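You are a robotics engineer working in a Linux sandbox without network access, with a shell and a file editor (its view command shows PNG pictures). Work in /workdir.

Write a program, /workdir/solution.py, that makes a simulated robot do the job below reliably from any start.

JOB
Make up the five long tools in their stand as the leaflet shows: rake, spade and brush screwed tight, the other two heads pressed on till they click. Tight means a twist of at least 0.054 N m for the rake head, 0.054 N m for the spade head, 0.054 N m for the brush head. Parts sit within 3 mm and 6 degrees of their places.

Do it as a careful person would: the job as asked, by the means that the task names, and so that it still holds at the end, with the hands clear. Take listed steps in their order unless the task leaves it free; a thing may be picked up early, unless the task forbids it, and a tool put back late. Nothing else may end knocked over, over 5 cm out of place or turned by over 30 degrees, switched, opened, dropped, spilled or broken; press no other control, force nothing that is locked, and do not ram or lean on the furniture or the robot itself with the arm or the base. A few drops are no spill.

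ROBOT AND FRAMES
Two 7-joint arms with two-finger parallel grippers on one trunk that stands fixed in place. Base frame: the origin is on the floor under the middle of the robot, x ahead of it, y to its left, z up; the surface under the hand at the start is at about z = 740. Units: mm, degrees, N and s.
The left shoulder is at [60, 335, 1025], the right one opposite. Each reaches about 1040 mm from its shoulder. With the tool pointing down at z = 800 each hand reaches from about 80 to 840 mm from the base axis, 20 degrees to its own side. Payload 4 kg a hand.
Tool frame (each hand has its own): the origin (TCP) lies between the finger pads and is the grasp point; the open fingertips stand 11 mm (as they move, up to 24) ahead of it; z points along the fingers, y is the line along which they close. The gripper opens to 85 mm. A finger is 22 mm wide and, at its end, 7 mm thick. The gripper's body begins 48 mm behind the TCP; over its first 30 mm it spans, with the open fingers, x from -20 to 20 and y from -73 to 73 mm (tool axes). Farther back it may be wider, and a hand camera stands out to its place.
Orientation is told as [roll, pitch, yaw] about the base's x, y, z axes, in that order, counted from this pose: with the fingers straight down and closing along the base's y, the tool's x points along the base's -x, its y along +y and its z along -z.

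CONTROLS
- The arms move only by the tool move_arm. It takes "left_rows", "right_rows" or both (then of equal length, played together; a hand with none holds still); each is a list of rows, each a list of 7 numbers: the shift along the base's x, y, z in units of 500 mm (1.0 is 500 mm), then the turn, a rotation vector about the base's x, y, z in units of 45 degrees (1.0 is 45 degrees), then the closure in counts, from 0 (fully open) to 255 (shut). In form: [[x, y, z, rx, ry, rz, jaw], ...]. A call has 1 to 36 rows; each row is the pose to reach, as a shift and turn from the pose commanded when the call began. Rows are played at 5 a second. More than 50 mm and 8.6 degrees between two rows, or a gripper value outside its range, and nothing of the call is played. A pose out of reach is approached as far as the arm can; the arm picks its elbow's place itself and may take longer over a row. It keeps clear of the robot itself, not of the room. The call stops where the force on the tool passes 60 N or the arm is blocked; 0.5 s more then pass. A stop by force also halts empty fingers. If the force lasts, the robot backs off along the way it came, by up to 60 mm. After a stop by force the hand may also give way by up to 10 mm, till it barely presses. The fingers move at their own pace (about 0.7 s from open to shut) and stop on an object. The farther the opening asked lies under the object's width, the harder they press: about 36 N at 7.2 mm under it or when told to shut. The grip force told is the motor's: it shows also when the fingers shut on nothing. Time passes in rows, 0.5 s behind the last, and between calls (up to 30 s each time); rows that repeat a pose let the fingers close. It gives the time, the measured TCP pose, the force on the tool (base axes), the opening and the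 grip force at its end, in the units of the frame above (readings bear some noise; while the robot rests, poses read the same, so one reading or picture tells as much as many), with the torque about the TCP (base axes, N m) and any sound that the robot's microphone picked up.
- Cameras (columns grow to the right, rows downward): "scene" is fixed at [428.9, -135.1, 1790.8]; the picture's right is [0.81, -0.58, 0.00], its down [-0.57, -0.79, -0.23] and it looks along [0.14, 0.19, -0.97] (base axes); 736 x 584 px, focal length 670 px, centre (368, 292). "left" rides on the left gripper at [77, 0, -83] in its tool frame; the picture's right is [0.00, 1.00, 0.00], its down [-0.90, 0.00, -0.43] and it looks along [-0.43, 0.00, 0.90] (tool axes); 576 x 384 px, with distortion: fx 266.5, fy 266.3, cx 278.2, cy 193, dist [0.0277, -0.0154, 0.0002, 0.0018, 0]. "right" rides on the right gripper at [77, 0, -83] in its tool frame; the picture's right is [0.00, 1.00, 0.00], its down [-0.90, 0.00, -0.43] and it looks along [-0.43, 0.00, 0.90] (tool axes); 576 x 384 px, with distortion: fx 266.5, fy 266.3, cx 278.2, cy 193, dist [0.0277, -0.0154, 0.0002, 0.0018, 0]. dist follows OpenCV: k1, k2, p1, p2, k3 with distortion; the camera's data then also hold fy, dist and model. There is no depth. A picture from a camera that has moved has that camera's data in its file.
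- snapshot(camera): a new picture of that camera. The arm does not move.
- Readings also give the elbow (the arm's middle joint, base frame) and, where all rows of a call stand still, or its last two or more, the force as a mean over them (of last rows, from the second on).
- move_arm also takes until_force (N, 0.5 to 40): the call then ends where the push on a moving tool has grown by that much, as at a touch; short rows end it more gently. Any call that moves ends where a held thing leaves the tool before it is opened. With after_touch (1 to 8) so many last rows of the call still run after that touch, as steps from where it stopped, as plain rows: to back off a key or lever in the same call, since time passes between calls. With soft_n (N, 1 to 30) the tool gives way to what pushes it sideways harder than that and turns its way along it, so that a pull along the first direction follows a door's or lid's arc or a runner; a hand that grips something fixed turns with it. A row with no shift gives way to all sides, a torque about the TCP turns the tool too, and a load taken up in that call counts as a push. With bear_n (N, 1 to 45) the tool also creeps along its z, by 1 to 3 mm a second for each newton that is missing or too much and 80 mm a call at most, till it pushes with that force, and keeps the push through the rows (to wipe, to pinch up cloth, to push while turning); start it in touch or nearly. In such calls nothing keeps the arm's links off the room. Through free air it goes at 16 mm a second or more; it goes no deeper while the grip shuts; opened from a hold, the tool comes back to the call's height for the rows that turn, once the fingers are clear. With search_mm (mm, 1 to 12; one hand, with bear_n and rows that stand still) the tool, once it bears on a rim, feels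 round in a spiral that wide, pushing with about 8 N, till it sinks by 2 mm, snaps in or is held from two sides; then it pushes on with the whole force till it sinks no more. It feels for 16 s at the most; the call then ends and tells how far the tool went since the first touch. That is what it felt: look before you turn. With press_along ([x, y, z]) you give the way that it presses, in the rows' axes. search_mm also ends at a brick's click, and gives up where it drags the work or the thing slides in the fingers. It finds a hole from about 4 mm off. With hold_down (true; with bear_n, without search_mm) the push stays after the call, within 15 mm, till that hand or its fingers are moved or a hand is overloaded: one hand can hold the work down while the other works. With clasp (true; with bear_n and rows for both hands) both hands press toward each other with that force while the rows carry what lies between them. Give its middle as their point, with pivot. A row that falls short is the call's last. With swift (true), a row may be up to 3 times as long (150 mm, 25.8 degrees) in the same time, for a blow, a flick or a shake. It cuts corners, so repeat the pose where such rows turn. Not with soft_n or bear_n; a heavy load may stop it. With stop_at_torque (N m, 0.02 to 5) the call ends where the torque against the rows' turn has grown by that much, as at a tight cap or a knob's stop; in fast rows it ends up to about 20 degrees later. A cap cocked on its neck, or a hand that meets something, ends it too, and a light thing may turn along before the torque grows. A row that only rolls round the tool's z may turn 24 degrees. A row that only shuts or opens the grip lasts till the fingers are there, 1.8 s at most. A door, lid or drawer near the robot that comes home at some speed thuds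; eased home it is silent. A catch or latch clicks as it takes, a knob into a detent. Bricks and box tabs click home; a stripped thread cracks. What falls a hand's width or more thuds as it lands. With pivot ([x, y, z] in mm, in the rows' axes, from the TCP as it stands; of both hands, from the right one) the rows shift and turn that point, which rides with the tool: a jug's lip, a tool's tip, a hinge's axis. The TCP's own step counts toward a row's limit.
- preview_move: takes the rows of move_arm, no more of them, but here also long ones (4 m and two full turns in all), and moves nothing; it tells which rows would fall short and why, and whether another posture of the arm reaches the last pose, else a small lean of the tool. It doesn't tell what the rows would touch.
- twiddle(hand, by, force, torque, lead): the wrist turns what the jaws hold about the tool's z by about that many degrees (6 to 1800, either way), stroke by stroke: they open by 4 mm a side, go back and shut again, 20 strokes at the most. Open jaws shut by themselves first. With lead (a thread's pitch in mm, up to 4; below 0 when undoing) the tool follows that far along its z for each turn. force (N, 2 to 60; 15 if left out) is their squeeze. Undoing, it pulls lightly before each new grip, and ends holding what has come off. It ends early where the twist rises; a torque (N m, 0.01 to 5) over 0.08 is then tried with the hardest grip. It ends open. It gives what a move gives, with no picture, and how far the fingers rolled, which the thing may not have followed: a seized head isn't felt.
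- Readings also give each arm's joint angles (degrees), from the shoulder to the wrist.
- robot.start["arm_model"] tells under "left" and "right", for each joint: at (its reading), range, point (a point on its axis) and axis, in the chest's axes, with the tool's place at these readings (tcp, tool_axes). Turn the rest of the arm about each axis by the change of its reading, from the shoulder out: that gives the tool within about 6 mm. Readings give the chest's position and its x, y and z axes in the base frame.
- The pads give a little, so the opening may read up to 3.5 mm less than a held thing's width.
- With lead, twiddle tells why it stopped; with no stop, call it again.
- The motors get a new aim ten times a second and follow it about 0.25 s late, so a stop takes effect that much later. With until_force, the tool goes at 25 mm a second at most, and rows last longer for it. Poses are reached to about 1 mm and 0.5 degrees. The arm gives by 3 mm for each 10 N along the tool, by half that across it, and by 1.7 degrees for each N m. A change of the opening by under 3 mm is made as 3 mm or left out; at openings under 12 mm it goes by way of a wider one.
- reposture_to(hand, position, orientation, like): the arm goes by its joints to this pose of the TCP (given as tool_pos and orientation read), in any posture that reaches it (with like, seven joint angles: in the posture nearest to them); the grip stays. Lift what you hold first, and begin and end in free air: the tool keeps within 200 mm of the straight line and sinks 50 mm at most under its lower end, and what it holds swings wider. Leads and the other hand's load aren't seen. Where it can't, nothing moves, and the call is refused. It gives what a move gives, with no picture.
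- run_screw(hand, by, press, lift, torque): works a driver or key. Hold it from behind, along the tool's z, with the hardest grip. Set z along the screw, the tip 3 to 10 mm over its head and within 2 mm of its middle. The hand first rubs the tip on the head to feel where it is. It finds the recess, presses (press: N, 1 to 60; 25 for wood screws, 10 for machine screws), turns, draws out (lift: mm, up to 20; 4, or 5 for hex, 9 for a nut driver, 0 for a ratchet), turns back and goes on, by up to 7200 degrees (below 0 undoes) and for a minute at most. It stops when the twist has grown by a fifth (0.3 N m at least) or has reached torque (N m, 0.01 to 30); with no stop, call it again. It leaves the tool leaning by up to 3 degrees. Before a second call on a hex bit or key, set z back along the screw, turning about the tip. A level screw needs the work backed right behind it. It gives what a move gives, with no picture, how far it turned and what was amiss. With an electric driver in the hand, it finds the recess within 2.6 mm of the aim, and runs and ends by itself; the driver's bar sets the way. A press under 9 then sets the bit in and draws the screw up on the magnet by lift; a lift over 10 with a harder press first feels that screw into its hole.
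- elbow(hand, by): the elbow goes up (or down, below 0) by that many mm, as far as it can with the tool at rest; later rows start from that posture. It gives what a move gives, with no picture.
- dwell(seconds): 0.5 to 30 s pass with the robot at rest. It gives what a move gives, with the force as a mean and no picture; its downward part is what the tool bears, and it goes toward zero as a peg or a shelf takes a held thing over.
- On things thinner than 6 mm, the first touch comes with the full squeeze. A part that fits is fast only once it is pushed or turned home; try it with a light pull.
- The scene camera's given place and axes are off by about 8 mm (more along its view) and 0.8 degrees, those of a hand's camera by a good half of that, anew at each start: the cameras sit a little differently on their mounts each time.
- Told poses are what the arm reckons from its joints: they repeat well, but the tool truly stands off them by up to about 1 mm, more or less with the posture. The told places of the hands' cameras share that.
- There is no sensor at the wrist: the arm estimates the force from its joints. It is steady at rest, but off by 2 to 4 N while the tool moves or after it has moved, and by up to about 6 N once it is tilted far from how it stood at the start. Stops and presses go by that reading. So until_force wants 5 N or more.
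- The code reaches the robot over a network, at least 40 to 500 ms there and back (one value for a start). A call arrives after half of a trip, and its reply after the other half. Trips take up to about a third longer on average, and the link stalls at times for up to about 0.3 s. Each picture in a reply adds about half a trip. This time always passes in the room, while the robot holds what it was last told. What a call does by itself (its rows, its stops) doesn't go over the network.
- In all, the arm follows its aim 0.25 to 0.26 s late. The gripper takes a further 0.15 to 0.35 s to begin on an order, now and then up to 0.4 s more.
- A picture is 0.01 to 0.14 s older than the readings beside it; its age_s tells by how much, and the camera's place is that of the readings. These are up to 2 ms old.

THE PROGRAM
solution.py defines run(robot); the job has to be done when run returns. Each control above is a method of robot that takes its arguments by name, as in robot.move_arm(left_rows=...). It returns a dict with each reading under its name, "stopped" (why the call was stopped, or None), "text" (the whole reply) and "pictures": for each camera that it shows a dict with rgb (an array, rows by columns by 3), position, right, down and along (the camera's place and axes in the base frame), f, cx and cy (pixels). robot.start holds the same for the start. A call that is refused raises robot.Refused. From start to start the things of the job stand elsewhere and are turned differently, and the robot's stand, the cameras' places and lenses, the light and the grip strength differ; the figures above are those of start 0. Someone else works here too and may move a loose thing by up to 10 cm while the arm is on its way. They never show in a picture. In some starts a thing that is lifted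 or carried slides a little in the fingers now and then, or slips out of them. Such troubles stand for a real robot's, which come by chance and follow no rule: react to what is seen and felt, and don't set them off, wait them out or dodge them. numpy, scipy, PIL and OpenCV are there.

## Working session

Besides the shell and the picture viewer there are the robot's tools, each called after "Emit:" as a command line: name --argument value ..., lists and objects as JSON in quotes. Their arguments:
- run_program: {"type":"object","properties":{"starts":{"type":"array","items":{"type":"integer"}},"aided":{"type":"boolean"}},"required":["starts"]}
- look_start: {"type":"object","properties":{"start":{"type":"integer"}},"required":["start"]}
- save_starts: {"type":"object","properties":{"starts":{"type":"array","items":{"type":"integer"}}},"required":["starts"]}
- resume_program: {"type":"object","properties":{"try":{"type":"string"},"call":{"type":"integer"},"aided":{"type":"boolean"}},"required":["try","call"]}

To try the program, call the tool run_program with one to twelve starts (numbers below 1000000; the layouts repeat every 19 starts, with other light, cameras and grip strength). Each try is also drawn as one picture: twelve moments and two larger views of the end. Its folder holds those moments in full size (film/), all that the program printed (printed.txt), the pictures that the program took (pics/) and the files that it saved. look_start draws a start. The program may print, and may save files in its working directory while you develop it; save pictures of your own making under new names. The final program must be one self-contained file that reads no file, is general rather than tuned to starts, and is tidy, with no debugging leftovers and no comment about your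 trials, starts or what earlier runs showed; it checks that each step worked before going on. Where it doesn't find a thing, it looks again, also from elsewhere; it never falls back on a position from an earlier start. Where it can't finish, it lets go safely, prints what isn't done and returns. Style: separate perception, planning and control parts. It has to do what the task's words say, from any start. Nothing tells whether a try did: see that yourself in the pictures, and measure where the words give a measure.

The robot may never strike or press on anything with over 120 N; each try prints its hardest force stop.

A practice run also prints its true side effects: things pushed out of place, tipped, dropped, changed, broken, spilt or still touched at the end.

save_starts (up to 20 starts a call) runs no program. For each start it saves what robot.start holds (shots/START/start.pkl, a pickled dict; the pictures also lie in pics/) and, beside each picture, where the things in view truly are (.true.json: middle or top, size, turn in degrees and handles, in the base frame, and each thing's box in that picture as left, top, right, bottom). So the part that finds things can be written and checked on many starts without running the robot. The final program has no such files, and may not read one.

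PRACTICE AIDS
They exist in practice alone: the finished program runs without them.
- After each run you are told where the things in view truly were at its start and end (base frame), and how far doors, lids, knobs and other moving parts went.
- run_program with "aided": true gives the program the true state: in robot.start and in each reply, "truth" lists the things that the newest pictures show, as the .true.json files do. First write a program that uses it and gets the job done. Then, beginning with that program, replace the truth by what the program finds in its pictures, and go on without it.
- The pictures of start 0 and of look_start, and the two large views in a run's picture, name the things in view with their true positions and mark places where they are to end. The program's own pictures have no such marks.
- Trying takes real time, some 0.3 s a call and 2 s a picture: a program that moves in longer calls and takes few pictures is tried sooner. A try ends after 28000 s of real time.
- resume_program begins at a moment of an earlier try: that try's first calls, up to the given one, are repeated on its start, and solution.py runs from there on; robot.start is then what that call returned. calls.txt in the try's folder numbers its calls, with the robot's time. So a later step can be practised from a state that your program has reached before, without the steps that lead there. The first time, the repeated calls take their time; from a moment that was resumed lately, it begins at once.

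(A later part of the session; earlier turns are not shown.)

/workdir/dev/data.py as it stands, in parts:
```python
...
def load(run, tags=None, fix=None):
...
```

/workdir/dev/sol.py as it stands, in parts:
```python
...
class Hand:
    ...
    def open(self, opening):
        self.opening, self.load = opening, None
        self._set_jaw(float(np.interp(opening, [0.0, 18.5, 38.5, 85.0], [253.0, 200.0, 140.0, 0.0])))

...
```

```bash
cd /workdir/src; cat p3_plans.py c1_hand.py
```

```text
# ======================================================================================================
# Planning: looks, grasps, and the ways into the stand
# ======================================================================================================

CAMERA_AXIS = unit([-0.43, 0.0, 0.90])
STRAIGHT_DOWN = 25.5    # the lean at which a hand's camera looks straight down
TABLE_GAP = 1.5         # left between the fingers and the table
SCREW_OPENING = 22.0


def look_pose(target, distance, camera_side=0.0, lean=STRAIGHT_DOWN):
    R = tool_axes(camera_side, lean)
    return Pose(target - R @ (distance * CAMERA_AXIS + CAMERA_PLACE), R)


def between(a, b, count):
    return [Pose(a.p + share * (b.p - a.p), a.R) for share in np.linspace(0.0, 1.0, count)]


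@dataclass(frozen=True, eq=False)
class Grasp:
    """Where the fingers shut on a part, how wide they come, and how the part then sits in the tool's frame."""
    pose: Pose
    opening: float
    held: Part
    style: tuple
    cost: float

    @property
    def hover(self):
        return self.pose.shifted(-90.0 * self.pose.R[:, 2])

    @property
    def lifted(self):
        return self.pose.shifted(45.0 * Z)


def grasp_of(part, style, cost=0.0):
    """The style is the bearing of the camera from a lying part's tip or a standing part's face, the lean, the
    angle by which the fingers will swing the part into line, and the room between fingers and part."""
    side, lean, askew, play = style
    kind, sin, cos = part.kind, np.sin(np.radians(lean)), np.cos(np.radians(lean))
    tip_height = TABLE_GAP + FINGER_HALF_WIDTH * abs(sin)
    if part.upright:
        facing = bearing(part.pose.R[:, 0]) + side
        part = Part.standing(kind, part.pose.p, facing)
        tip = part.pose.p + heading(facing) * FINGER_HALF_WIDTH * cos * np.sign(lean)
    else:
        direction = bearing(part.axis) + askew
        part, facing = Part.lying(kind, part.middle, direction), direction + side
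        rise, slant = part.at(7)[2] - TABLE - tip_height, sin * np.cos(np.radians(side))
        edge = min((FINGER_HALF_WIDTH - rise * slant) / cos, rise * cos / slant if slant > 0.01 else np.inf)
        tip = part.at(kind.hold) - heading(direction) * edge
    R = tool_axes(facing, lean)
    pose = Pose(np.array([*tip[:2], TABLE + tip_height]) - R[:, 2] * fingertip(kind.width), R)
    return Grasp(pose, kind.width + 2 * play, part.held_by(pose), style, cost)


def fitting_grasps(part):
    """Grasps with which a part can go straight into the stand, the best first."""
    if part.upright:
        styles = [((side, lean, 0.0, 7.0), abs(lean - 38.0))
                  for lean in (38.0, 46.0, 54.0, 33.0) for side in np.arange(0.0, 360.0, 15.0)]
        styles = styles if part.kind is FERRULE else []
    else:
        styles = [((0.0, lean, 0.0, play), abs(lean + 12.0) + 4 * (6.0 - play))
                  for lean in (-12.0, -5.0, -19.0) for play in (6.0, 4.0)]
    return sorted((grasp_of(part, *style) for style in styles), key=lambda grasp: grasp.cost)


def moving_grasps(part):
    """Grasps that only have to bring a part to a better spot on the table."""
    leans = (12.0, -12.0, 25.0, 38.0, 52.0)
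    if part.upright:
        styles = [((side, lean, 0.0, play), abs(lean) / 4 + 4 * (7.0 - play))
                  for lean in leans for side in np.arange(0.0, 360.0, 20.0) for play in (7.0, 4.0)]
    else:
        styles = [((side, lean, askew, play), abs(lean) / 4 + abs(askew) + 2 * (11.0 - play))
                  for lean in leans for side in (0.0, 180.0) for askew in (0.0, 15.0, -15.0, 30.0, -30.0)
                  for play in (11.0, 6.0)]
    return sorted((grasp_of(part, *style) for style in styles), key=lambda grasp: grasp.cost)


def carrying(held, goal):
    """The tool pose that brings a held part to where `goal` is."""
    R = goal.pose.R @ held.pose.R.T
    return Pose(goal.pose.p - R @ held.pose.p, R)


@dataclass(frozen=True, eq=False)
class Fitting:
    """The tool poses of a part's way into the stand."""
    home: Pose
    drop: float         # how far above its home the part is clear of the stand and the handle
    away: np.ndarray    # the level way back from the stand

    @property
    def above(self):
        return self.home.shifted(self.drop * Z)

    @property
    def sighting(self):
        return self.above.shifted(20.0 * Z + 45.0 * self.away)

    @property
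    def withdrawn(self):
        return self.home.shifted(60.0 * self.away + 15.0 * Z)


def fitting_of(held, seated, swing=0.0):
    seated = Part(seated.kind, seated.pose.turned(turn(Z, swing)))
    drop = {"handle": HOLE_DEPTH, "ferrule": HANDLES[0].length - GRIP_LENGTH, "head": 10.0}[seated.kind.role]
    return Fitting(carrying(held, seated), drop + 6.0, -seated.pose.R[:, 0])


class Planner:
    """Plans for one arm in the world as it is known, while the other arm rests."""

    def __init__(self, chain, q, world, others=()):
        self.chain, self.q, self.world, self.others = chain, q, world, list(others)

    def reach(self, opening, load=None, world=None):
        return Reach(self.chain, obstacles(world or self.world) + self.others, opening, load)

    def look(self, poses, opening, load=None):
        """Postures for those of the poses that are free and in reach."""
        reach = self.reach(opening, load)
        for pose in poses:
            if self.chain.stretch(pose) > 10.0 and reach.hand_room([pose]) > 15.0:
                yield from (q for _, q in reach.postures([pose], self.q)[:2])

    def pick(self, part, grasp):
        """(cost, posture) over the part for a grasp, or None."""
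        poses = [grasp.hover, grasp.pose, grasp.lifted]
        if min(self.chain.stretch(pose) for pose in poses) < 10.0:
            return None
        reach = self.reach(grasp.opening, world=self.world.without(part))
        room = reach.hand_room(between(grasp.hover, grasp.pose, 7) + between(grasp.pose, grasp.lifted, 4))
        postures = reach.postures(poses, self.q) if room > 2.5 else []
        return (grasp.cost + postures[0][0] + 5 * max(8.0 - room, 0.0), postures[0][1]) if postures else None

    def fit(self, held, slot):
        """(cost, fitting, postures) for bringing a held part into the stand, or None."""
        kind, world = held.kind, self.world
        reach = self.reach(kind.width + 14.0, world=replace(world, fitted={f for f in world.fitted if f[1] != slot}))
        found = []
        for swing in (0.0, 15.0, -15.0, 30.0, -30.0) if kind in (FERRULE, BRUSH, TAMPER) else (0.0,):
            fitting = fitting_of(held, world.stand.seated(kind, slot), swing)
            poses = [fitting.sighting, fitting.above, fitting.home, fitting.withdrawn]
            postures = reach.postures(poses, self.q) if reach.hand_room(poses) > 5.0 else []
            if postures:
                found.append((postures[0][0] + abs(swing), fitting, [q for _, q in postures]))
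                if found[-1][0] < 45.0:
                    break
        return min(found, key=lambda plan: plan[0], default=None)

    def pick_and_fit(self, part, slot):
        """(cost, grasp, posture) for the best grasp that takes a part straight into the stand, or None."""
        best, fits = None, {}
        for grasp in fitting_grasps(part):
            if best is not None and grasp.cost > best[0] - 15.0:
                break
            pick, lean = self.pick(part, grasp), grasp.style[1]
            if pick is not None and lean not in fits:
                fits[lean] = self.fit(grasp.held, slot)
            if pick is not None and fits[lean] is not None and (best is None or pick[0] < best[0]):
                best = (pick[0], grasp, pick[1], fits[lean][0])
        return None if best is None else (best[0] + best[3], best[1], best[2])

    def pick_to_move(self, part):
        """(cost, grasp, posture) for the best grasp that gets a part off its spot, or None."""
        best = None
        for grasp in moving_grasps(part):
            if best is not None and grasp.cost > best[0] - 15.0:
                break
            pick = self.pick(part, grasp)
            if pick is not None and (best is None or pick[0] < best[0]):
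                best = (pick[0], grasp, pick[1])
        return best

    def put_down(self, grasp, suits):
        """Yields (part, grasp, posture) for free spots where the part that a grasp took can be let go."""
        world, part = self.world, grasp.held.carried_to(grasp.pose)
        reach, space = self.reach(grasp.opening), Space(obstacles(world)[1:])
        spots = np.array([[x, y, part.middle[2]] for x in np.arange(world.front + 60.0, 760.0, 30.0)
                          for y in np.arange(world.border + 50.0, world.wall - 80.0, 30.0)])
        spots = spots[spots[:, 0] > world.front + 30.0 + part.kind.length / 2]
        room = space.room(np.c_[spots, np.full(len(spots), part.kind.length / 2)][:, None])
        awkward = np.linalg.norm(spots[:, :2] - [540.0, 0.6 * self.chain.shoulder[1]], axis=1) - 3 * room.clip(0, 60)
        for spot in spots[np.argsort(np.where(room > 15.0, awkward, np.inf))[:min(25, (room > 15.0).sum())]]:
            for direction in (0.0, 45.0, -45.0, 90.0, -90.0, 135.0, -135.0, 180.0):
                spin_by = turn(Z, direction - bearing(part.pose.R[:, 0] if part.upright else part.axis))
                moved = replace(grasp, pose=grasp.pose.turned(spin_by, part.middle).shifted(spot - part.middle))
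                poses, there = [moved.lifted, moved.pose, moved.hover], moved.held.carried_to(moved.pose)
                postures = reach.postures(poses, self.q) if reach.hand_room(poses) > 8.0 else []
                if postures and suits(there):
                    yield there, moved, postures[0][1]

    def screwing(self, head, base):
        """(cost, tool poses, postures) of the widest clockwise stroke round a head on its stud, or None."""
        world = replace(self.world, fitted={f for f in self.world.fitted if f[1] != head.slot})
        reach = self.reach(SCREW_OPENING, world=world)
        poses = []
        for swing in np.arange(50.0, -51.0, -5.0):
            R = tool_axes(world.stand.inward + swing, 78.0)
            poses.append(Pose(base + 2.0 * Z - R[:, 2] * (fingertip(head.width) - 7.0), R))
        free = [reach.hand_room([pose]) > 6.0 and self.chain.stretch(pose) > 10.0 for pose in poses]
        spans = [(a, b) for a in range(len(poses)) for b in range(a + 6, len(poses)) if all(free[a:b + 1])]
        for a, b in sorted(spans, key=lambda span: span[0] - span[1]):
            if (b - a) % 2 == 0:
                start = poses[(a + b) // 2]
                entry = start.shifted(-50.0 * start.R[:, 2])
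                postures = reach.postures([entry, start, poses[a], start, poses[b]], self.q)
                if postures:
                    return postures[0][0] - 5.0 * (b - a), poses[a:b + 1], [q for _, q in postures]
        return None


# ======================================================================================================
# Control: one arm
# ======================================================================================================

class Mishap(Exception):
    """A step did not work out; it may be worth another go."""


class Hand:
    """One arm: its orders and its latest readings."""
    SHUT = 255.0

    def __init__(self, robot, side):
        self.robot, self.side = robot, side
        self.chain = Chain(robot.start["arm_model"][side], np.array(robot.start["chest position"]))
        self.jaw, self.opening, self.load, self.camera_fix = 0.0, 85.0, None, np.zeros(6)
        self._read(robot.start)
        self.aim = self.pose

    def _read(self, reply):
        side = self.side
        self.pose = Pose(np.array(reply[f"{side}_tool_pos"], float), from_rpy(reply[f"{side}_orientation"]))
        self.q = np.array(reply[f"{side}_joint angles"], float)
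        self.width = reply[f"{side}_gripper_width"]
        self.torque = np.array(reply[f"{side}_torque"], float)
        return reply

    def _play(self, rows, goal, **options):
        reply = self._read(self.robot.move_arm(**{f"{self.side}_rows": rows}, **options))
        strayed = np.linalg.norm(self.pose.p - goal.p) > 3.0
        self.aim = self.pose if reply["stopped"] or strayed or "bear_n" in options else goal
        return reply

    def line(self, goal, step=25.0, turn_step=8.0, **options):
        """Moves straight to a pose; tells whether the call was stopped on the way."""
        shift, twist = self.aim.way_to(goal)
        count = int(np.clip(np.ceil(max(np.linalg.norm(shift) / step, np.linalg.norm(twist) / turn_step)), 1, 36))
        rows = [[*(shift * k / count / 500), *(twist * k / count / 45), self.jaw] for k in range(1, count + 1)]
        return bool(self._play(rows, goal, **options)["stopped"])

    def go(self, goal, **options):
        """Moves straight to a pose that has to be reached."""
        for _ in range(2):
            if self.line(goal, **options):
                break
            if self.aim is goal:
                return
        raise Mishap(f"the {self.side} hand did not get where it should")

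    def stroke(self, poses):
        """Shuts, goes through the poses, and stays shut at the last one."""
        rows = [[0.0] * 6 + [self.SHUT]]
        self.jaw = self.SHUT
        return self.follow(poses, rows)

    def follow(self, poses, rows=()):
        ways = [self.aim.way_to(pose) for pose in poses]
        rows = [*rows, *([*(shift / 500), *(twist / 45), self.jaw] for shift, twist in ways)]
        if self._play(rows, poses[-1])["stopped"] or np.linalg.norm(self.pose.p - poses[-1].p) > 5.0:
            raise Mishap(f"the {self.side} hand did not get where it should")

    def trim(self, goal):
        """Takes out what is left of the way to a pose, by the readings."""
        for _ in range(3):
            shift, twist = self.pose.way_to(goal)
            if np.linalg.norm(shift) < 0.7 and np.linalg.norm(twist) < 0.7:
                return
            self.go(Pose(self.aim.p + shift, goal.R @ self.pose.R.T @ self.aim.R))

    def press_down(self, force, seconds):
        """Bears down on the spot; tells whether a click was heard."""
        rows = [[0.0] * 6 + [self.jaw]] * round(5 * seconds)
        return "snap" in str(self._play(rows, self.aim, bear_n=force, press_along=[0, 0, -1]).get("heard"))

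    def open(self, opening):
        self.opening, self.load = opening, None
        self._set_jaw(float(np.interp(opening, [0.0, 18.5, 38.5, 85.0], [253.0, 200.0, 140.0, 0.0])))

    def shut(self):
        self._set_jaw(self.SHUT)
        self.opening = self.width

    def _set_jaw(self, jaw):
        if jaw != self.jaw:
            self.jaw = jaw
            self._play([[0.0] * 6 + [jaw]], self.aim)

    def swing(self, q):
        """Goes by the joints to a posture; tells whether the robot agreed to."""
        self.aim = Pose(*self.chain.forward(q)[:2])
        try:
            reply = self.robot.reposture_to(hand=self.side, position=self.aim.p.tolist(),
                                            orientation=to_rpy(self.aim.R).tolist(), like=q.tolist())
        except self.robot.Refused:
            self.aim = self.pose
            return False
        if self._read(reply)["stopped"] or np.linalg.norm(self.pose.p - self.aim.p) > 5.0:
            self.aim = self.pose
            raise Mishap(f"the {self.side} arm was stopped on its way")
        return True

    def picture(self):
        self._read(self.robot.dwell(seconds=0.5))
        data = self.robot.snapshot(camera=self.side)["pictures"][self.side]
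        return Picture(data, self.pose, self.width, self.camera_fix)
```

```bash
cd /workdir/src; cat c2_job.py; cd ../dev; cat truthw.py aided.py logtail.py surv.py data.py
```

```text
# ======================================================================================================
# Control: the job
# ======================================================================================================

class Job:
    def __init__(self, robot):
        self.hands = self.left, self.right = Hand(robot, "left"), Hand(robot, "right")
        self.world, self.busy, self.rests = World(), None, {}
        for hand in self.hands:
            poses = [Pose(np.array([500.0, hand.chain.shoulder[1] * share, 1120.0]), tool_axes(0.0))
                     for share in (0.95, 0.8)]
            self.rests[hand] = next(Planner(hand.chain, hand.q, self.world).look(poses, 85.0))

    # ---- getting about

    def other(self, hand):
        return self.left if hand is self.right else self.right

    def planner(self, hand, world=None):
        other = self.other(hand)
        return Planner(hand.chain, hand.q, world or self.world, arm_blocks(other.chain, self.rests[other]))

    def travel(self, hand, postures):
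        """Goes through free air to the first of the postures to which there is a way."""
        other = self.other(hand)
        if self.busy is other:
            self.park(other)
        self.busy = hand
        reach = Reach(hand.chain, obstacles(self.world) + arm_blocks(other.chain, other.q), hand.opening, hand.load)
        for q in islice(postures, 6):
            legs = reach.route(hand.q, q)
            if legs is not None and all(hand.swing(leg) for leg in legs):
                return
        raise Mishap(f"the {hand.side} arm found no way")

    def park(self, hand):
        self.busy = None
        self.travel(hand, [self.rests[hand]])
        self.busy = None

    def look(self, hand, poses):
        self.travel(hand, self.planner(hand).look(poses, hand.opening, hand.load))
        return hand.picture()

    # ---- finding things

    def look_round(self):
        """Pictures of the whole mat from above, by hand."""
        views = {}
        for hand in sorted(self.hands, key=lambda hand: hand is not self.busy):
            sign = np.sign(hand.chain.shoulder[1])
            spots = [(540.0, 270.0 * sign), (730.0, 270.0 * sign), (730.0 if sign > 0 else 540.0, 20.0)]
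            views[hand] = [self.look(hand, [look_pose(np.array([x, y, TABLE]), height, 0.0, lean)
                                            for height in (350.0, 400.0) for lean in (STRAIGHT_DOWN, 33.0, 40.0)])
                           for x, y in spots]
        return views

    def survey(self):
        for hand in self.hands:
            self.park(hand)
        views = self.look_round()
        everything = views[self.left] + views[self.right]
        self.world.stand = find_stand(everything)
        self.world = find_limits(everything, self.world)
        for hand in self.hands[::-1]:
            stand = self.world.stand
            close = [self.look(hand, [look_pose(stand.top, 210.0 + back, stand.inward + side * share, lean)
                                      for back in (0.0, 40.0) for share in (1.0, 0.7, 0.4)])
                     for side, lean in ((-55.0, 35.0), (0.0, 68.0), (55.0, 35.0))]
            hand.camera_fix, self.world.stand = calibrate(views[hand] + close, stand)
            for picture in views[hand]:
                picture.correct(hand.camera_fix)
        self.world = find_limits(everything, self.world)
        self.world.loose = find_parts(everything, self.world)

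    # ---- taking and putting down

    def best(self, plan_with):
        """The cheapest of the two hands' plans, as (hand, grasp, posture), or None."""
        plans = [(plan_with(hand), hand) for hand in self.hands]
        plans = [(plan[0] + 10.0 * (hand is not self.busy), hand, *plan[1:]) for plan, hand in plans if plan]
        return min(plans, key=lambda plan: plan[0])[1:] if plans else None

    def pick(self, part, hand, grasp, posture):
        """Has a close look at a part and lifts it; returns the grasp as it was made."""
        self.travel(hand, [posture])
        hand.open(85.0)
        seen = refit_loose(hand.picture(), part, self.world)
        if seen is None:
            raise Mishap(f"the {part.kind.name} is not where it was")
        self.world.loose = self.world.without(part).loose + [seen]
        grasp = grasp_of(seen, grasp.style)
        if self.planner(hand).pick(seen, grasp) is None:
            raise Mishap(f"the {part.kind.name} lies otherwise than planned for")
        hand.open(grasp.opening)
        near = grasp.pose.shifted(-30.0 * grasp.pose.R[:, 2])
        hand.go(grasp.hover)
        hand.go(near, step=15.0)
        hand.trim(near)
        if hand.line(hand.aim.shifted(grasp.pose.p - near.p), step=5.0, until_force=9.0):
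            hand.go(grasp.hover)
            raise Mishap(f"the fingers met something at the {part.kind.name}")
        hand.shut()
        if hand.width < part.kind.width - 4.0:
            hand.open(grasp.opening)
            hand.go(grasp.hover)
            raise Mishap(f"the fingers missed the {part.kind.name}")
        self.world = self.world.without(seen)
        hand.load, self.grasp = grasp.held, grasp
        hand.go(grasp.lifted, step=12.0)
        return grasp

    def move_aside(self, part, suits):
        plan = self.best(lambda hand: self.planner(hand).pick_to_move(part))
        if plan is None:
            raise Mishap(f"no hand can get at the {part.kind.name}")
        hand, grasp = plan[0], self.pick(part, *plan)
        self.put_down(hand, grasp, suits)

    def put_down(self, hand, grasp, suits):
        for there, moved, posture in islice(self.planner(hand).put_down(grasp, suits), 3):
            self.travel(hand, [posture])
            hand.go(moved.pose.shifted(10.0 * Z), step=12.0)
            hand.line(moved.pose, step=3.0, until_force=8.0)
            hand.open(moved.opening)
            self.world.loose.append(there)
            hand.go(moved.hover, step=15.0)
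            return
        raise Mishap("no free spot")

    def fits_from(self, part, slot, world):
        world = replace(world, loose=[p for p in world.without(part).loose] + [part])
        return any(self.planner(hand, world).pick_and_fit(part, slot) for hand in self.hands)

    def clear_the_way(self):
        """Brings out the parts that could not be fitted from where they are once the handles stand."""
        for part in [part for part in self.world.loose if part.kind.role != "handle"]:
            def suits(there):
                later = replace(self.world, loose=[p for p in self.world.loose if p.kind.role != "handle"],
                                fitted={("handle", slot) for slot in SLOTS})
                return self.fits_from(there, 2 if part.kind is FERRULE else part.kind.slot, later)
            if not suits(part):
                self.move_aside(part, suits)

    # ---- fitting

    def fit(self, kind, slot):
        hole = self.world.stand.hole(slot)
        parts = sorted((p for p in self.world.loose if p.kind is kind), key=lambda p: np.linalg.norm(p.middle - hole))
        for part in parts:
            plan = self.best(lambda hand: self.planner(hand).pick_and_fit(part, slot))
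            if plan is not None:
                break
        else:
            raise Mishap(f"no plan for the {kind.name}")
        hand, grasp = plan[0], self.pick(part, *plan)
        _, fitting, postures = self.planner(hand).fit(hand.load, slot)
        self.travel(hand, postures)
        picture = hand.picture()
        self.world.stand = refit_stand(picture, self.world.stand)
        if hand.width < kind.width - 4.0:
            raise Mishap(f"the {kind.name} slipped out")
        hand.load = refit_held(picture, hand.load)
        seated = self.world.stand.seated(kind, slot)
        if kind.role != "handle":
            stud = find_stud(picture, self.world.stand, slot)
            seated = Part(kind, seated.pose.shifted((stud - seated.pose.p) * [1, 1, 0]))
        fitting = fitting_of(hand.load, seated, wrap(bearing(-fitting.away) - self.world.stand.inward))
        self.lower(hand, kind, fitting)
        if kind.role == "head" and not kind.screwed:
            if not (hand.press_down(16.0, 1.5) or hand.press_down(23.0, 2.0)):
                print("no click")
        base = hand.load.carried_to(hand.pose).pose.p
        hand.open(kind.width + 10.0)
        self.world.fitted.add((kind.role, slot))
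        hand.go(hand.aim.shifted(fitting.withdrawn.p - fitting.home.p), step=15.0)
        if kind.screwed:
            self.screw(kind, np.array([*base[:2], seated.pose.p[2]]))
        self.inspect(hand, kind, slot)

    def lower(self, hand, kind, fitting):
        """Feels the part down into or onto its place."""
        short = {"handle": 4.0, "ferrule": 4.0, "head": 5.5 if kind.screwed else 7.5}[kind.role]
        across = np.cross(Z, fitting.away)
        hand.go(fitting.above.shifted(10.0 * Z), step=15.0)
        for back, aside in ((0, 0), (1, 0), (-1, 0), (0, 1), (0, -1), (2, 0), (-2, 0)):
            offset = (1.8 if kind is FERRULE else 3.0) * (back * fitting.away + aside * across)
            above = fitting.above.shifted(offset)
            hand.go(above, step=10.0)
            hand.trim(above)
            if kind is FERRULE:
                hand.line(hand.aim.shifted(-24.0 * Z), step=3.0, until_force=8.0)
                if hand.pose.p[2] < above.p[2] - 20.0:
                    hand.line(fitting_home_over(hand, self.world, fitting), step=5.0, until_force=8.0)
            else:
                hand.line(hand.aim.shifted(-(fitting.drop + 2.0) * Z), step=3.0, until_force=8.0)
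            print("   lowered", kind.name, back, aside, (hand.pose.p - fitting.home.p).round(1))
            if hand.pose.p[2] < fitting.home.p[2] + short:
                return
            hand.go(hand.aim.shifted((above.p[2] - hand.aim.p[2]) * Z), step=10.0)
        raise Mishap(f"the {kind.name} did not go in")

    def screw(self, head, base):
        plans = [(self.planner(hand).screwing(head, base), hand) for hand in self.hands]
        (_, arc, postures), hand = min((p for p in plans if p[0]), key=lambda p: p[0][0] + 30 * (p[1] is not self.busy))
        middle = len(arc) // 2
        self.travel(hand, postures)
        hand.open(SCREW_OPENING)
        hand.go(arc[middle], step=12.0)
        hand.follow(arc[middle::-1])
        stroke = 5.0 * (len(arc) - 1)
        print("  screw", head.name, hand.side, "stroke", stroke)
        for n in range(int(1800 / stroke)):
            hand.stroke(arc[1:])
            log_stroke(hand, head, n)
            hand.open(SCREW_OPENING)
            hand.follow(arc[-2::-1])
        hand.follow(arc[1:middle + 1])
        hand.go(arc[middle].shifted(-60.0 * arc[middle].R[:, 2]), step=15.0)

    def inspect(self, hand, kind, slot):
        stand = self.world.stand
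        target = stand.hole(slot) + 70.0 * Z
        hand.open(85.0)
        picture = self.look(hand, [look_pose(target, distance, stand.inward, lean)
                                   for distance in (230.0, 260.0) for lean in (70.0, 60.0, 80.0)])
        self.world.stand = refit_stand(picture, stand)

    def attempt(self, step, *what):
        for _ in range(3):
            try:
                return step(*what)
            except Mishap as mishap:
                print(f"Trying again: {mishap}.")
                hand = self.busy
                if hand is not None and hand.load is not None and hand.width > 5.0:
                    self.put_down(hand, self.grasp, lambda there: True)
                if hand is not None:
                    hand.open(85.0)
                views = self.look_round()
                everything = views[self.left] + views[self.right]
                self.world.stand = find_stand(everything)
                self.world.loose = find_parts(everything, self.world)

    def run(self):
        self.survey()
        self.attempt(self.clear_the_way)
        for kind, slot in [*zip(HANDLES, SLOTS), *zip([FERRULE] * 5, SLOTS), *zip(HEADS, SLOTS)]:
            self.attempt(self.fit, kind, slot)
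        for hand in self.hands:
            self.park(hand)


def fitting_home_over(hand, world, fitting):
    return hand.aim.shifted((fitting.home.p[2] - hand.aim.p[2]) * Z)


def run(robot):
    Job(robot).run()
def kind_named(name):
    for k in HANDLES + HEADS + [FERRULE]:
        if k.name.split()[0] == name.split()[0]:
            return k


def true_part(t):
    kind = kind_named(t["name"])
    c = np.array(t["centre"], float)
    if t["tilt"] < 30 or (kind is FERRULE and t["tilt"] > 150):
        if kind is FERRULE and c[2] < 750: c[2] = 747.5
        return Part.standing(kind, c - Z * kind.length / 2)
    return Part.lying(kind, c, t["yaw"] + (90 if kind.role == "handle" else -90))


def true_stand(things):
    for t in things:
        if t["name"] == "tool stand":
            return Stand(np.array([*t["centre"][:2], 782.0]), t["yaw"])


def true_loose(things):
    return [true_part(t) for t in things if kind_named(t["name"]) and t["centre"][2] < 765]
def _things(pictures):
    return list({(t["name"], tuple(t["centre"])): t for p in pictures for t in p.truth}.values())


def find_stand(pictures):
    return true_stand(_things(pictures))


def refit_stand(picture, stand):
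    return true_stand(picture.truth) or stand


def calibrate(pictures, stand):
    return np.zeros(6), stand


def find_limits(pictures, world):
    th = _things(pictures)
    lf = [t for t in th if t["name"] == "leaflet"][0]
    lean = wrap(2 * (lf["yaw"] + 90)) / 2
    loose = true_loose(th)
    return replace(world, front=min(p.middle[0] for p in loose) - 40, wall=max(490, world.stand.top[1] + 480),
                   border=world.stand.top[1] - 320, leaflet=((np.array(lf["centre"]) - 97 * heading(lean))[:2], lean, 215.0))


def find_parts(pictures, world):
    return true_loose(_things(pictures))


def refit_loose(picture, part, world):
    c = [p for p in true_loose(picture.truth) if p.kind is part.kind]
    if not c: return None
    p = min(c, key=lambda p: np.linalg.norm(p.middle - part.middle))
    if np.linalg.norm(p.middle - part.middle) > 3: print("      MOVED", part.kind.name, part.middle.round(), p.middle.round())
    return p


def refit_held(picture, held):
    want = held.carried_to(picture.tool)
    c = [t for t in picture.truth if kind_named(t["name"]) is held.kind]
    if c:
        t = min(c, key=lambda t: np.linalg.norm(t["centre"] - want.middle))
        print("      in hand: off", (t["centre"] - want.middle).round(1), "tilt", t["tilt"], "width", picture.opening)
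    else:
        print("      in hand: not seen; width", picture.opening)
    return held


def find_stud(picture, stand, slot):
    t = [t for t in picture.truth if kind_named(t["name"]) is HANDLES[slot]][0]
    hole = stand.hole(slot)
    off = (np.array(t["centre"]) - hole) * [1, 1, 0]
    print("      stud: centre off", off.round(1), "tilt", t["tilt"])
    return hole + off * (128 / 48 if t["tilt"] > 0.6 else 1) + 128 * Z


def log_stroke(hand, head, n):
    r = STATE["reply"]
    s = hand.side
    t = [x for x in hand.robot.snapshot(camera=s)["truth"] if kind_named(x["name"]) is head] if n % 2 == 0 else []
    if n % 2 == 0: LOG.append(dict(tag="stroke"))
    print("     ", n, r[f"{s}_torque"], r[f"{s}_wrist_force"], r[f"{s}_gripper_width"], [(x["centre"], x["yaw"], x["tilt"]) for x in t])
import pickle, sys, time, traceback, json
exec(open('/workdir/dev/truthw.py').read()) if False else None
LOG, STATE = [], {}
_T0 = time.process_time()


def _picture(self):
    self._read(self.robot.dwell(seconds=0.5))
    reply = self.robot.snapshot(camera=self.side)
    data = reply["pictures"][self.side]
    pic = Picture(data, self.pose, self.width, self.camera_fix)
    pic.truth = reply.get("truth", [])
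    f = sys._getframe(1)
    tag = f.f_code.co_name
    if tag == "look":
        tag = sys._getframe(2).f_code.co_name
        if tag.startswith("<"): tag = sys._getframe(3).f_code.co_name
    job = STATE["job"]
    def dump(part): return None if part is None else (part.kind.name, part.pose.p, part.pose.R)
    w = job.world
    LOG.append(dict(tag=tag, side=self.side, data={k: v for k, v in data.items() if k != "rgb"}, p=self.pose.p, R=self.pose.R,
                    width=self.width, truth=pic.truth, fix=self.camera_fix, load=dump(self.load), task=STATE.get("task"),
                    part=dump(f.f_locals.get("part")) if isinstance(f.f_locals.get("part"), Part) else None,
                    loose=[dump(p) for p in w.loose], fitted=set(w.fitted),
                    stand=None if w.stand is None else (w.stand.top, w.stand.yaw), limits=(w.front, w.wall, w.border, w.leaflet)))
    pic.index = len(LOG) - 1
    return pic


Hand.picture = _picture
_read0 = Hand._read


def _read(self, reply):
    STATE["t"] = reply.get("time_s", STATE.get("t"))
    STATE["reply"] = reply
    if reply.get("heard"): print("      heard", reply["heard"], "at", STATE["t"])
    return _read0(self, reply)


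Hand._read = _read


def traced(cls, name, show=lambda *a: ""):
    f = getattr(cls, name)
    def g(self, *a, **k):
        print(f"[{STATE.get('t')} s, cpu {time.process_time() - _T0:.0f}, pic {len(LOG)}] {name} {show(*a)}")
        if name == "fit": STATE["task"] = (a[0].name, a[1])
        return f(self, *a, **k)
    setattr(cls, name, g)


traced(Job, "fit", lambda kind, slot: f"{kind.name} {slot}")
traced(Job, "pick", lambda part, hand, grasp, *a: f"{part.kind.name} {part.middle.round()} {hand.side} {np.round(grasp.style).tolist()}")
traced(Job, "move_aside", lambda part, *a: part.kind.name)
traced(Job, "screw", lambda head, *a: head.name)
traced(Job, "survey")
_swing0 = Hand.swing


def _swing(self, q):
    ok = _swing0(self, q)
    if not ok: print("      refused", self.side, self.q.round(), q.round())
    elif np.abs(self.q - q).max() > 12: print("      other posture", self.side, self.q.round(), q.round())
    return ok


Hand.swing = _swing
_init0 = Job.__init__


def _init(self, robot):
    STATE["job"] = self
    _init0(self, robot)


Job.__init__ = _init
_run0 = run


def run(robot):
    try:
        _run0(robot)
    except Exception:
        traceback.print_exc(file=sys.stdout)
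    finally:
        print(f"end at {STATE.get('t')} s, cpu {time.process_time() - _T0:.0f}, {len(LOG)} pictures")
        pickle.dump(LOG, open("log.pkl", "wb"))
Job.run = lambda self: self.survey()
from sol import *
import sol, pickle, glob, os, sys, time
exec(open('/workdir/dev/truthw.py').read())
def undump(d):
    return None if d is None else Part([k for k in HANDLES+HEADS+[FERRULE] if k.name==d[0]][0], Pose(d[1], d[2]))
def load(run, tags=None, fix=None):
    L=pickle.load(open(f'{run}/log.pkl','rb'))
    files=[f for f in sorted(glob.glob(f'{run}/pics/*.png'),key=lambda f:int(os.path.basename(f).split('_')[0])) if not os.path.basename(f).startswith('000')]
    out=[]
    for i,(e,f) in enumerate(zip(L,files)):
        if 'data' not in e or (tags and e['tag'] not in tags): continue
        rgb=cv2.imread(f)[...,::-1]
        p=Picture(dict(e['data'],rgb=rgb),Pose(e['p'],e['R']),e['width'],e['fix'] if fix is None else fix[e['side']])
        p.e,p.truth,p.rgb,p.side,p.file,p.index=e,e['truth'],rgb,e['side'],f,i
        out.append(p)
    return out
def things(pics): return list({(t['name'],tuple(t['centre'])):t for p in pics for t in p.truth}.values())
def rgb_of(tone): return (np.exp(tone)-16).clip(0,255).astype(np.uint8)
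def wr(name,im): cv2.imwrite('/workdir/dev/'+name,np.ascontiguousarray(im[...,::-1]))
def patch(p,c,yaw,w,h,res):
    a=np.arange(-w/2,w/2,res);b=np.arange(-h/2,h/2,res)
    P=Pose(np.array(c,float),turn(Z,yaw)).world(np.stack(np.broadcast_arrays(a[None,:],-b[:,None],0.0),-1))
    t,ok=p.sample(P);return rgb_of(t),ok
def tile(ims,cols):
    H=max(i.shape[0] for i in ims);W=max(i.shape[1] for i in ims);rows=-(-len(ims)//cols)
    M=np.zeros((rows*H,cols*W,3),np.uint8)
    for k,i in enumerate(ims): M[k//cols*H:k//cols*H+i.shape[0],k%cols*W:k%cols*W+i.shape[1]]=i
    return M
def label(im,text,sc=0.4):
    im=np.ascontiguousarray(im);cv2.putText(im,str(text),(2,11),0,sc,(255,0,255),1);return im
```

```bash
cd /workdir/runs; ls 021_start0 020_start0 | head -40; cat 021_start0/printed.txt | head -30; echo; tail -50 020_start0/printed.txt; tail -5 021_start0/calls.txt; wc -l 02[01]*/calls.txt
```

```text
020_start0:
calls.txt
film
film.png
log.pkl
pics
printed.txt
solution.py

021_start0:
calls.txt
film
film.png
printed.txt
solution.py
time_s: 710.0
left_tool_pos: [399.9, 318.6, 1169.9]
left_orientation: [0.0, 25.7, 180.0]
left_wrist_force: [0.7, -0.8, 1.6]
left_mean force: [0.69, -0.9, 1.68]
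left_torque: [0.26, 0.13, 0.14]
left_gripper_width: 85.1
left_grasp_force: 0.0
left_joint angles: [92.6, 34.3, 143.2, 102.8, -40.0, 87.9, 48.0]
left_elbow: [65.9, 88.9, 1369.9]
right_tool_pos: [696.5, 77.6, 907.2]
right_orientation: [-21.7, 89.4, 152.2]
right_wrist_force: [1.5, 2.3, 2.2]
right_mean force: [1.39, 2.29, 2.48]
right_torque: [0.14, 0.28, -0.32]
right_gripper_width: 23.9
right_grasp_force: 0.2
right_joint angles: [55.0, 68.1, 3.4, 81.7, -64.8, -72.3, 25.4]
right_elbow: [288.0, -12.9, 1181.9]
right joints allow a turn about the tool's z of: [290.0, -150.0]
chest position: [0.1, 0.0, 1024.8]
chest axes: [[1.0, 0.0, 0.0], [0.0, 1.0, 0.0], [0.0, 0.0, 1.0]]
time_s: 710.9
left_tool_pos: [399.9, 318.6, 1169.9]
left_orientation: [0.0, 25.7, 180.0]
left_wrist_force: [0.8, -0.9, 1.6]
left_mean force: [0.71, -0.9, 1.72]
left_torque: [0.27, 0.15, 0.15]
left_gripper_width: 85.1
left_grasp_force: 0.0

[668.7 s, cpu 11, pic 43] pick rake [ 481. -243.  745.] right [0.0, -12.0, 0.0, 6.0]
      in hand: off [ 0.4 -0.5  0.5] tilt 1 width 14.0
      stud: centre off [-0.5 -0.6  0. ] tilt 0
   lowered rake 0 0 [0.6 0.5 2.7]
Trying again: the right hand did not get where it should.
[760.0 s, cpu 12, pic 51] fit rake 0
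Trying again: no plan for the rake.
[803.3 s, cpu 12, pic 57] fit rake 0
Trying again: no plan for the rake.
[844.1 s, cpu 13, pic 63] fit spade 1
[844.1 s, cpu 13, pic 63] pick spade [ 652. -228.  745.] right [0.0, -12.0, 0.0, 6.0]
      in hand: off [-0.4 -0.5  0.7] tilt 1 width 14.0
      stud: centre off [-0.7 -0.9  0. ] tilt 0
   lowered spade 0 0 [ 0.4 -0.2  2.5]
Trying again: the right hand did not get where it should.
[944.8 s, cpu 14, pic 71] fit spade 1
Trying again: no plan for the spade.
[988.4 s, cpu 14, pic 77] fit spade 1
Trying again: no plan for the spade.
[1029.5 s, cpu 15, pic 83] fit brush 2
[1029.5 s, cpu 15, pic 83] pick brush [ 572. -188.  747.] right [0.0, -12.0, 0.0, 6.0]
      in hand: off [ 0.6  0.2 -0.6] tilt 1 width 13.6
      stud: centre off [ 0.  -0.2  0. ] tilt 0
   lowered brush 0 0 [ 0.9 -0.1  3.4]
Trying again: the right hand did not get where it should.
[1124.6 s, cpu 16, pic 91] fit brush 2
Trying again: no plan for the brush.
[1168.2 s, cpu 17, pic 97] fit brush 2
Trying again: no plan for the brush.
[1208.9 s, cpu 17, pic 103] fit tamper 3
[1208.9 s, cpu 17, pic 103] pick tamper [ 689. -328.  751.] right [0.0, -12.0, 0.0, 6.0]
Trying again: the fingers met something at the tamper.
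[1285.3 s, cpu 18, pic 110] fit tamper 3
[1285.3 s, cpu 18, pic 110] pick tamper [ 690. -332.  751.] right [0.0, -12.0, 0.0, 6.0]
Trying again: the fingers met something at the tamper.
[1365.1 s, cpu 19, pic 117] fit tamper 3
[1365.1 s, cpu 19, pic 117] pick tamper [ 690. -331.  751.] right [0.0, -12.0, 0.0, 6.0]
Trying again: the fingers met something at the tamper.
[1446.3 s, cpu 20, pic 124] fit wiper 4
[1446.3 s, cpu 20, pic 124] pick wiper [ 544. -318.  748.] right [0.0, -12.0, 0.0, 6.0]
      in hand: off [0.3 0.3 1.4] tilt 1 width 14.0
      stud: centre off [0.5 0.2 0. ] tilt 0
   lowered wiper 0 0 [0.9 0.3 3.6]
      heard snap at 1495.1
Trying again: the right hand did not get where it should.
[1546.5 s, cpu 21, pic 132] fit wiper 4
Trying again: no plan for the wiper.
[1590.1 s, cpu 22, pic 138] fit wiper 4
Trying again: no plan for the wiper.
end at 1641.4 s, cpu 23, 144 pictures
395 706.3 s move_arm
396 708.2 s move_arm
397 710.0 s move_arm
398 710.9 s move_arm
399 712.7 s move_arm
  906 020_start0/calls.txt
  399 021_start0/calls.txt
 1305 total
```

```bash
cd /workdir/dev; cat t12.py t10.py; python - <<'E'
import pickle
L=pickle.load(open('/workdir/runs/020_start0/log.pkl','rb'))
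print([(i,e['tag'],e.get('side','')[:1],e.get('task')) for i,e in enumerate(L)])
E
```

```text
from data import *
ALL=HANDLES+[FERRULE]*5+HEADS
for run in ['020_start0']+[f'022_start{i}' for i in range(1,13)]:
    pics=load('/workdir/runs/'+run); th=things(pics[:6]); st=true_stand(th)
    for side in ('left','right'):
        v=[p for p in pics[:12] if p.side==side]; fix=np.zeros(6)
        for span in (12,4):
            _,fix,used=adjust(v,st,span,fix)
            for p in v:p.correct(fix)
    pics=pics[:6]; w=find_limits(pics,World(stand=st)); t0=time.time()
    views=table_views(pics,w)
    shapes=[Part.lying(kind, np.zeros(2), 0.0) for kind in dict.fromkeys(ALL)]+[Part.standing(FERRULE,TABLE*Z)]
    c=list(candidates(views,w,shapes));t1=time.time()
    fits=[fit_loose(views,p,3.0) for p in c];t2=time.time()
    T=true_loose(th); out=[]
    for kind in dict.fromkeys(ALL):
        ts=[t for t in T if t.kind is kind]
        def ok(p): return any(np.linalg.norm((p.middle-t.middle)[:2])<9 and p.upright==t.upright for t in ts)
        g=sorted([q for q,p in fits if p.kind is kind and ok(p)])[::-1][:len(ts)];b=[q for q,p in fits if p.kind is kind and not ok(p)]
        out.append('%s %s/%d'%(kind.name[:3],'%d'%(100*g[-1]) if len(g)==len(ts) and g else '--',100*max(b,default=0)))
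    print(run[4:],w.front,w.wall,w.border,' '.join(out),'t %.1f %.1f'%(t1-t0,t2-t1))
from data import *
for run in ['020_start0']+[f'022_start{i}' for i in range(1,13)]:
    pics=load('/workdir/runs/'+run); th=things(pics[:6]); T=true_stand(th)
    t0=time.time(); s=find_stand(pics[:6]); t1=time.time()
    print(run,(s.top-T.top).round(1),round(s.yaw-T.yaw,1),round(t1-t0,1),end=' ')
    for side in ('left','right'):
        v=[p for p in pics[:12] if p.side==side]
        fix=np.zeros(6);st=s
        for span in (12,4):
            st,fix,used=adjust(v,st,span,fix)
            for p in v:p.correct(fix)
        print('|',used,fix.round(1),(st.top-T.top).round(1),round(st.yaw-T.yaw,1),end=' ')
    t2=time.time(); w=find_limits(pics[:6],World(stand=st))
    print('\n     ',w.front,w.wall,w.border,w.leaflet,round(t2-t1,1),round(time.time()-t2,1))
[(0, 'look_round', 'l', None), (1, 'look_round', 'l', None), (2, 'look_round', 'l', None), (3, 'look_round', 'r', None), (4, 'look_round', 'r', None), (5, 'look_round', 'r', None), (6, 'survey', 'r', None), (7, 'survey', 'r', None), (8, 'survey', 'r', None), (9, 'survey', 'l', None), (10, 'survey', 'l', None), (11, 'survey', 'l', None), (12, 'pick', 'r', None), (13, 'pick', 'r', ('red handle', 0)), (14, 'fit', 'r', ('red handle', 0)), (15, 'inspect', 'r', ('red handle', 0)), (16, 'pick', 'r', ('yellow handle', 1)), (17, 'fit', 'r', ('yellow handle', 1)), (18, 'inspect', 'r', ('yellow handle', 1)), (19, 'pick', 'r', ('green handle', 2)), (20, 'fit', 'r', ('green handle', 2)), (21, 'inspect', 'r', ('green handle', 2)), (22, 'pick', 'r', ('blue handle', 3)), (23, 'fit', 'r', ('blue handle', 3)), (24, 'inspect', 'r', ('blue handle', 3)), (25, 'pick', 'r', ('white handle', 4)), (26, 'fit', 'r', ('white handle', 4)), (27, 'inspect', 'r',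 ('white handle', 4)), (28, 'pick', 'r', ('ferrule', 0)), (29, 'fit', 'r', ('ferrule', 0)), (30, 'inspect', 'r', ('ferrule', 0)), (31, 'pick', 'r', ('ferrule', 1)), (32, 'fit', 'r', ('ferrule', 1)), (33, 'inspect', 'r', ('ferrule', 1)), (34, 'pick', 'r', ('ferrule', 2)), (35, 'fit', 'r', ('ferrule', 2)), (36, 'inspect', 'r', ('ferrule', 2)), (37, 'pick', 'r', ('ferrule', 3)), (38, 'fit', 'r', ('ferrule', 3)), (39, 'inspect', 'r', ('ferrule', 3)), (40, 'pick', 'r', ('ferrule', 4)), (41, 'fit', 'r', ('ferrule', 4)), (42, 'inspect', 'r', ('ferrule', 4)), (43, 'pick', 'r', ('rake', 0)), (44, 'fit', 'r', ('rake', 0)), (45, 'look_round', 'r', ('rake', 0)), (46, 'look_round', 'r', ('rake', 0)), (47, 'look_round', 'r', ('rake', 0)), (48, 'look_round', 'l', ('rake', 0)), (49, 'look_round', 'l', ('rake', 0)), (50, 'look_round', 'l', ('rake', 0)), (51, 'look_round', 'l', ('rake', 0)), (52, 'look_round', 'l', ('rake', 0)), (53, 'look_round', 'l', ('rake', 0)), (54, 'look_round', 'r', ('rake', 0)), (55, 'look_round', 'r', ('rake', 0)), (56, 'look_round', 'r', ('rake', 0)), (57, 'look_round', 'r', ('rake', 0)), (58, 'look_round', 'r', ('rake', 0)), (59, 'look_round', 'r', ('rake', 0)), (60, 'look_round', 'l', ('rake', 0)), (61, 'look_round', 'l', ('rake', 0)), (62, 'look_round', 'l', ('rake', 0)), (63, 'pick', 'r', ('spade', 1)), (64, 'fit', 'r', ('spade', 1)), (65, 'look_round', 'r', ('spade', 1)), (66, 'look_round', 'r', ('spade', 1)), (67, 'look_round', 'r', ('spade', 1)), (68, 'look_round', 'l', ('spade', 1)), (69, 'look_round', 'l', ('spade', 1)), (70, 'look_round', 'l', ('spade', 1)), (71, 'look_round', 'l', ('spade', 1)), (72, 'look_round', 'l', ('spade', 1)), (73, 'look_round', 'l', ('spade', 1)), (74, 'look_round', 'r', ('spade', 1)), (75, 'look_round', 'r', ('spade', 1)), (76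, 'look_round', 'r', ('spade', 1)), (77, 'look_round', 'r', ('spade', 1)), (78, 'look_round', 'r', ('spade', 1)), (79, 'look_round', 'r', ('spade', 1)), (80, 'look_round', 'l', ('spade', 1)), (81, 'look_round', 'l', ('spade', 1)), (82, 'look_round', 'l', ('spade', 1)), (83, 'pick', 'r', ('brush', 2)), (84, 'fit', 'r', ('brush', 2)), (85, 'look_round', 'r', ('brush', 2)), (86, 'look_round', 'r', ('brush', 2)), (87, 'look_round', 'r', ('brush', 2)), (88, 'look_round', 'l', ('brush', 2)), (89, 'look_round', 'l', ('brush', 2)), (90, 'look_round', 'l', ('brush', 2)), (91, 'look_round', 'l', ('brush', 2)), (92, 'look_round', 'l', ('brush', 2)), (93, 'look_round', 'l', ('brush', 2)), (94, 'look_round', 'r', ('brush', 2)), (95, 'look_round', 'r', ('brush', 2)), (96, 'look_round', 'r', ('brush', 2)), (97, 'look_round', 'r', ('brush', 2)), (98, 'look_round', 'r', ('brush', 2)), (99, 'look_round', 'r', ('brush', 2)), (100, 'look_round', 'l', ('brush', 2)), (101, 'look_round', 'l', ('brush', 2)), (102, 'look_round', 'l', ('brush', 2)), (103, 'pick', 'r', ('tamper', 3)), (104, 'look_round', 'r', ('tamper', 3)), (105, 'look_round', 'r', ('tamper', 3)), (106, 'look_round', 'r', ('tamper', 3)), (107, 'look_round', 'l', ('tamper', 3)), (108, 'look_round', 'l', ('tamper', 3)), (109, 'look_round', 'l', ('tamper', 3)), (110, 'pick', 'r', ('tamper', 3)), (111, 'look_round', 'r', ('tamper', 3)), (112, 'look_round', 'r', ('tamper', 3)), (113, 'look_round', 'r', ('tamper', 3)), (114, 'look_round', 'l', ('tamper', 3)), (115, 'look_round', 'l', ('tamper', 3)), (116, 'look_round', 'l', ('tamper', 3)), (117, 'pick', 'r', ('tamper', 3)), (118, 'look_round', 'r', ('tamper', 3)), (119, 'look_round', 'r', ('tamper', 3)), (120, 'look_round', 'r', ('tamper', 3)), (121, 'look_round', 'l', ('tamper', 3)),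 (122, 'look_round', 'l', ('tamper', 3)), (123, 'look_round', 'l', ('tamper', 3)), (124, 'pick', 'r', ('wiper', 4)), (125, 'fit', 'r', ('wiper', 4)), (126, 'look_round', 'r', ('wiper', 4)), (127, 'look_round', 'r', ('wiper', 4)), (128, 'look_round', 'r', ('wiper', 4)), (129, 'look_round', 'l', ('wiper', 4)), (130, 'look_round', 'l', ('wiper', 4)), (131, 'look_round', 'l', ('wiper', 4)), (132, 'look_round', 'l', ('wiper', 4)), (133, 'look_round', 'l', ('wiper', 4)), (134, 'look_round', 'l', ('wiper', 4)), (135, 'look_round', 'r', ('wiper', 4)), (136, 'look_round', 'r', ('wiper', 4)), (137, 'look_round', 'r', ('wiper', 4)), (138, 'look_round', 'r', ('wiper', 4)), (139, 'look_round', 'r', ('wiper', 4)), (140, 'look_round', 'r', ('wiper', 4)), (141, 'look_round', 'l', ('wiper', 4)), (142, 'look_round', 'l', ('wiper', 4)), (143, 'look_round', 'l', ('wiper', 4))]
```

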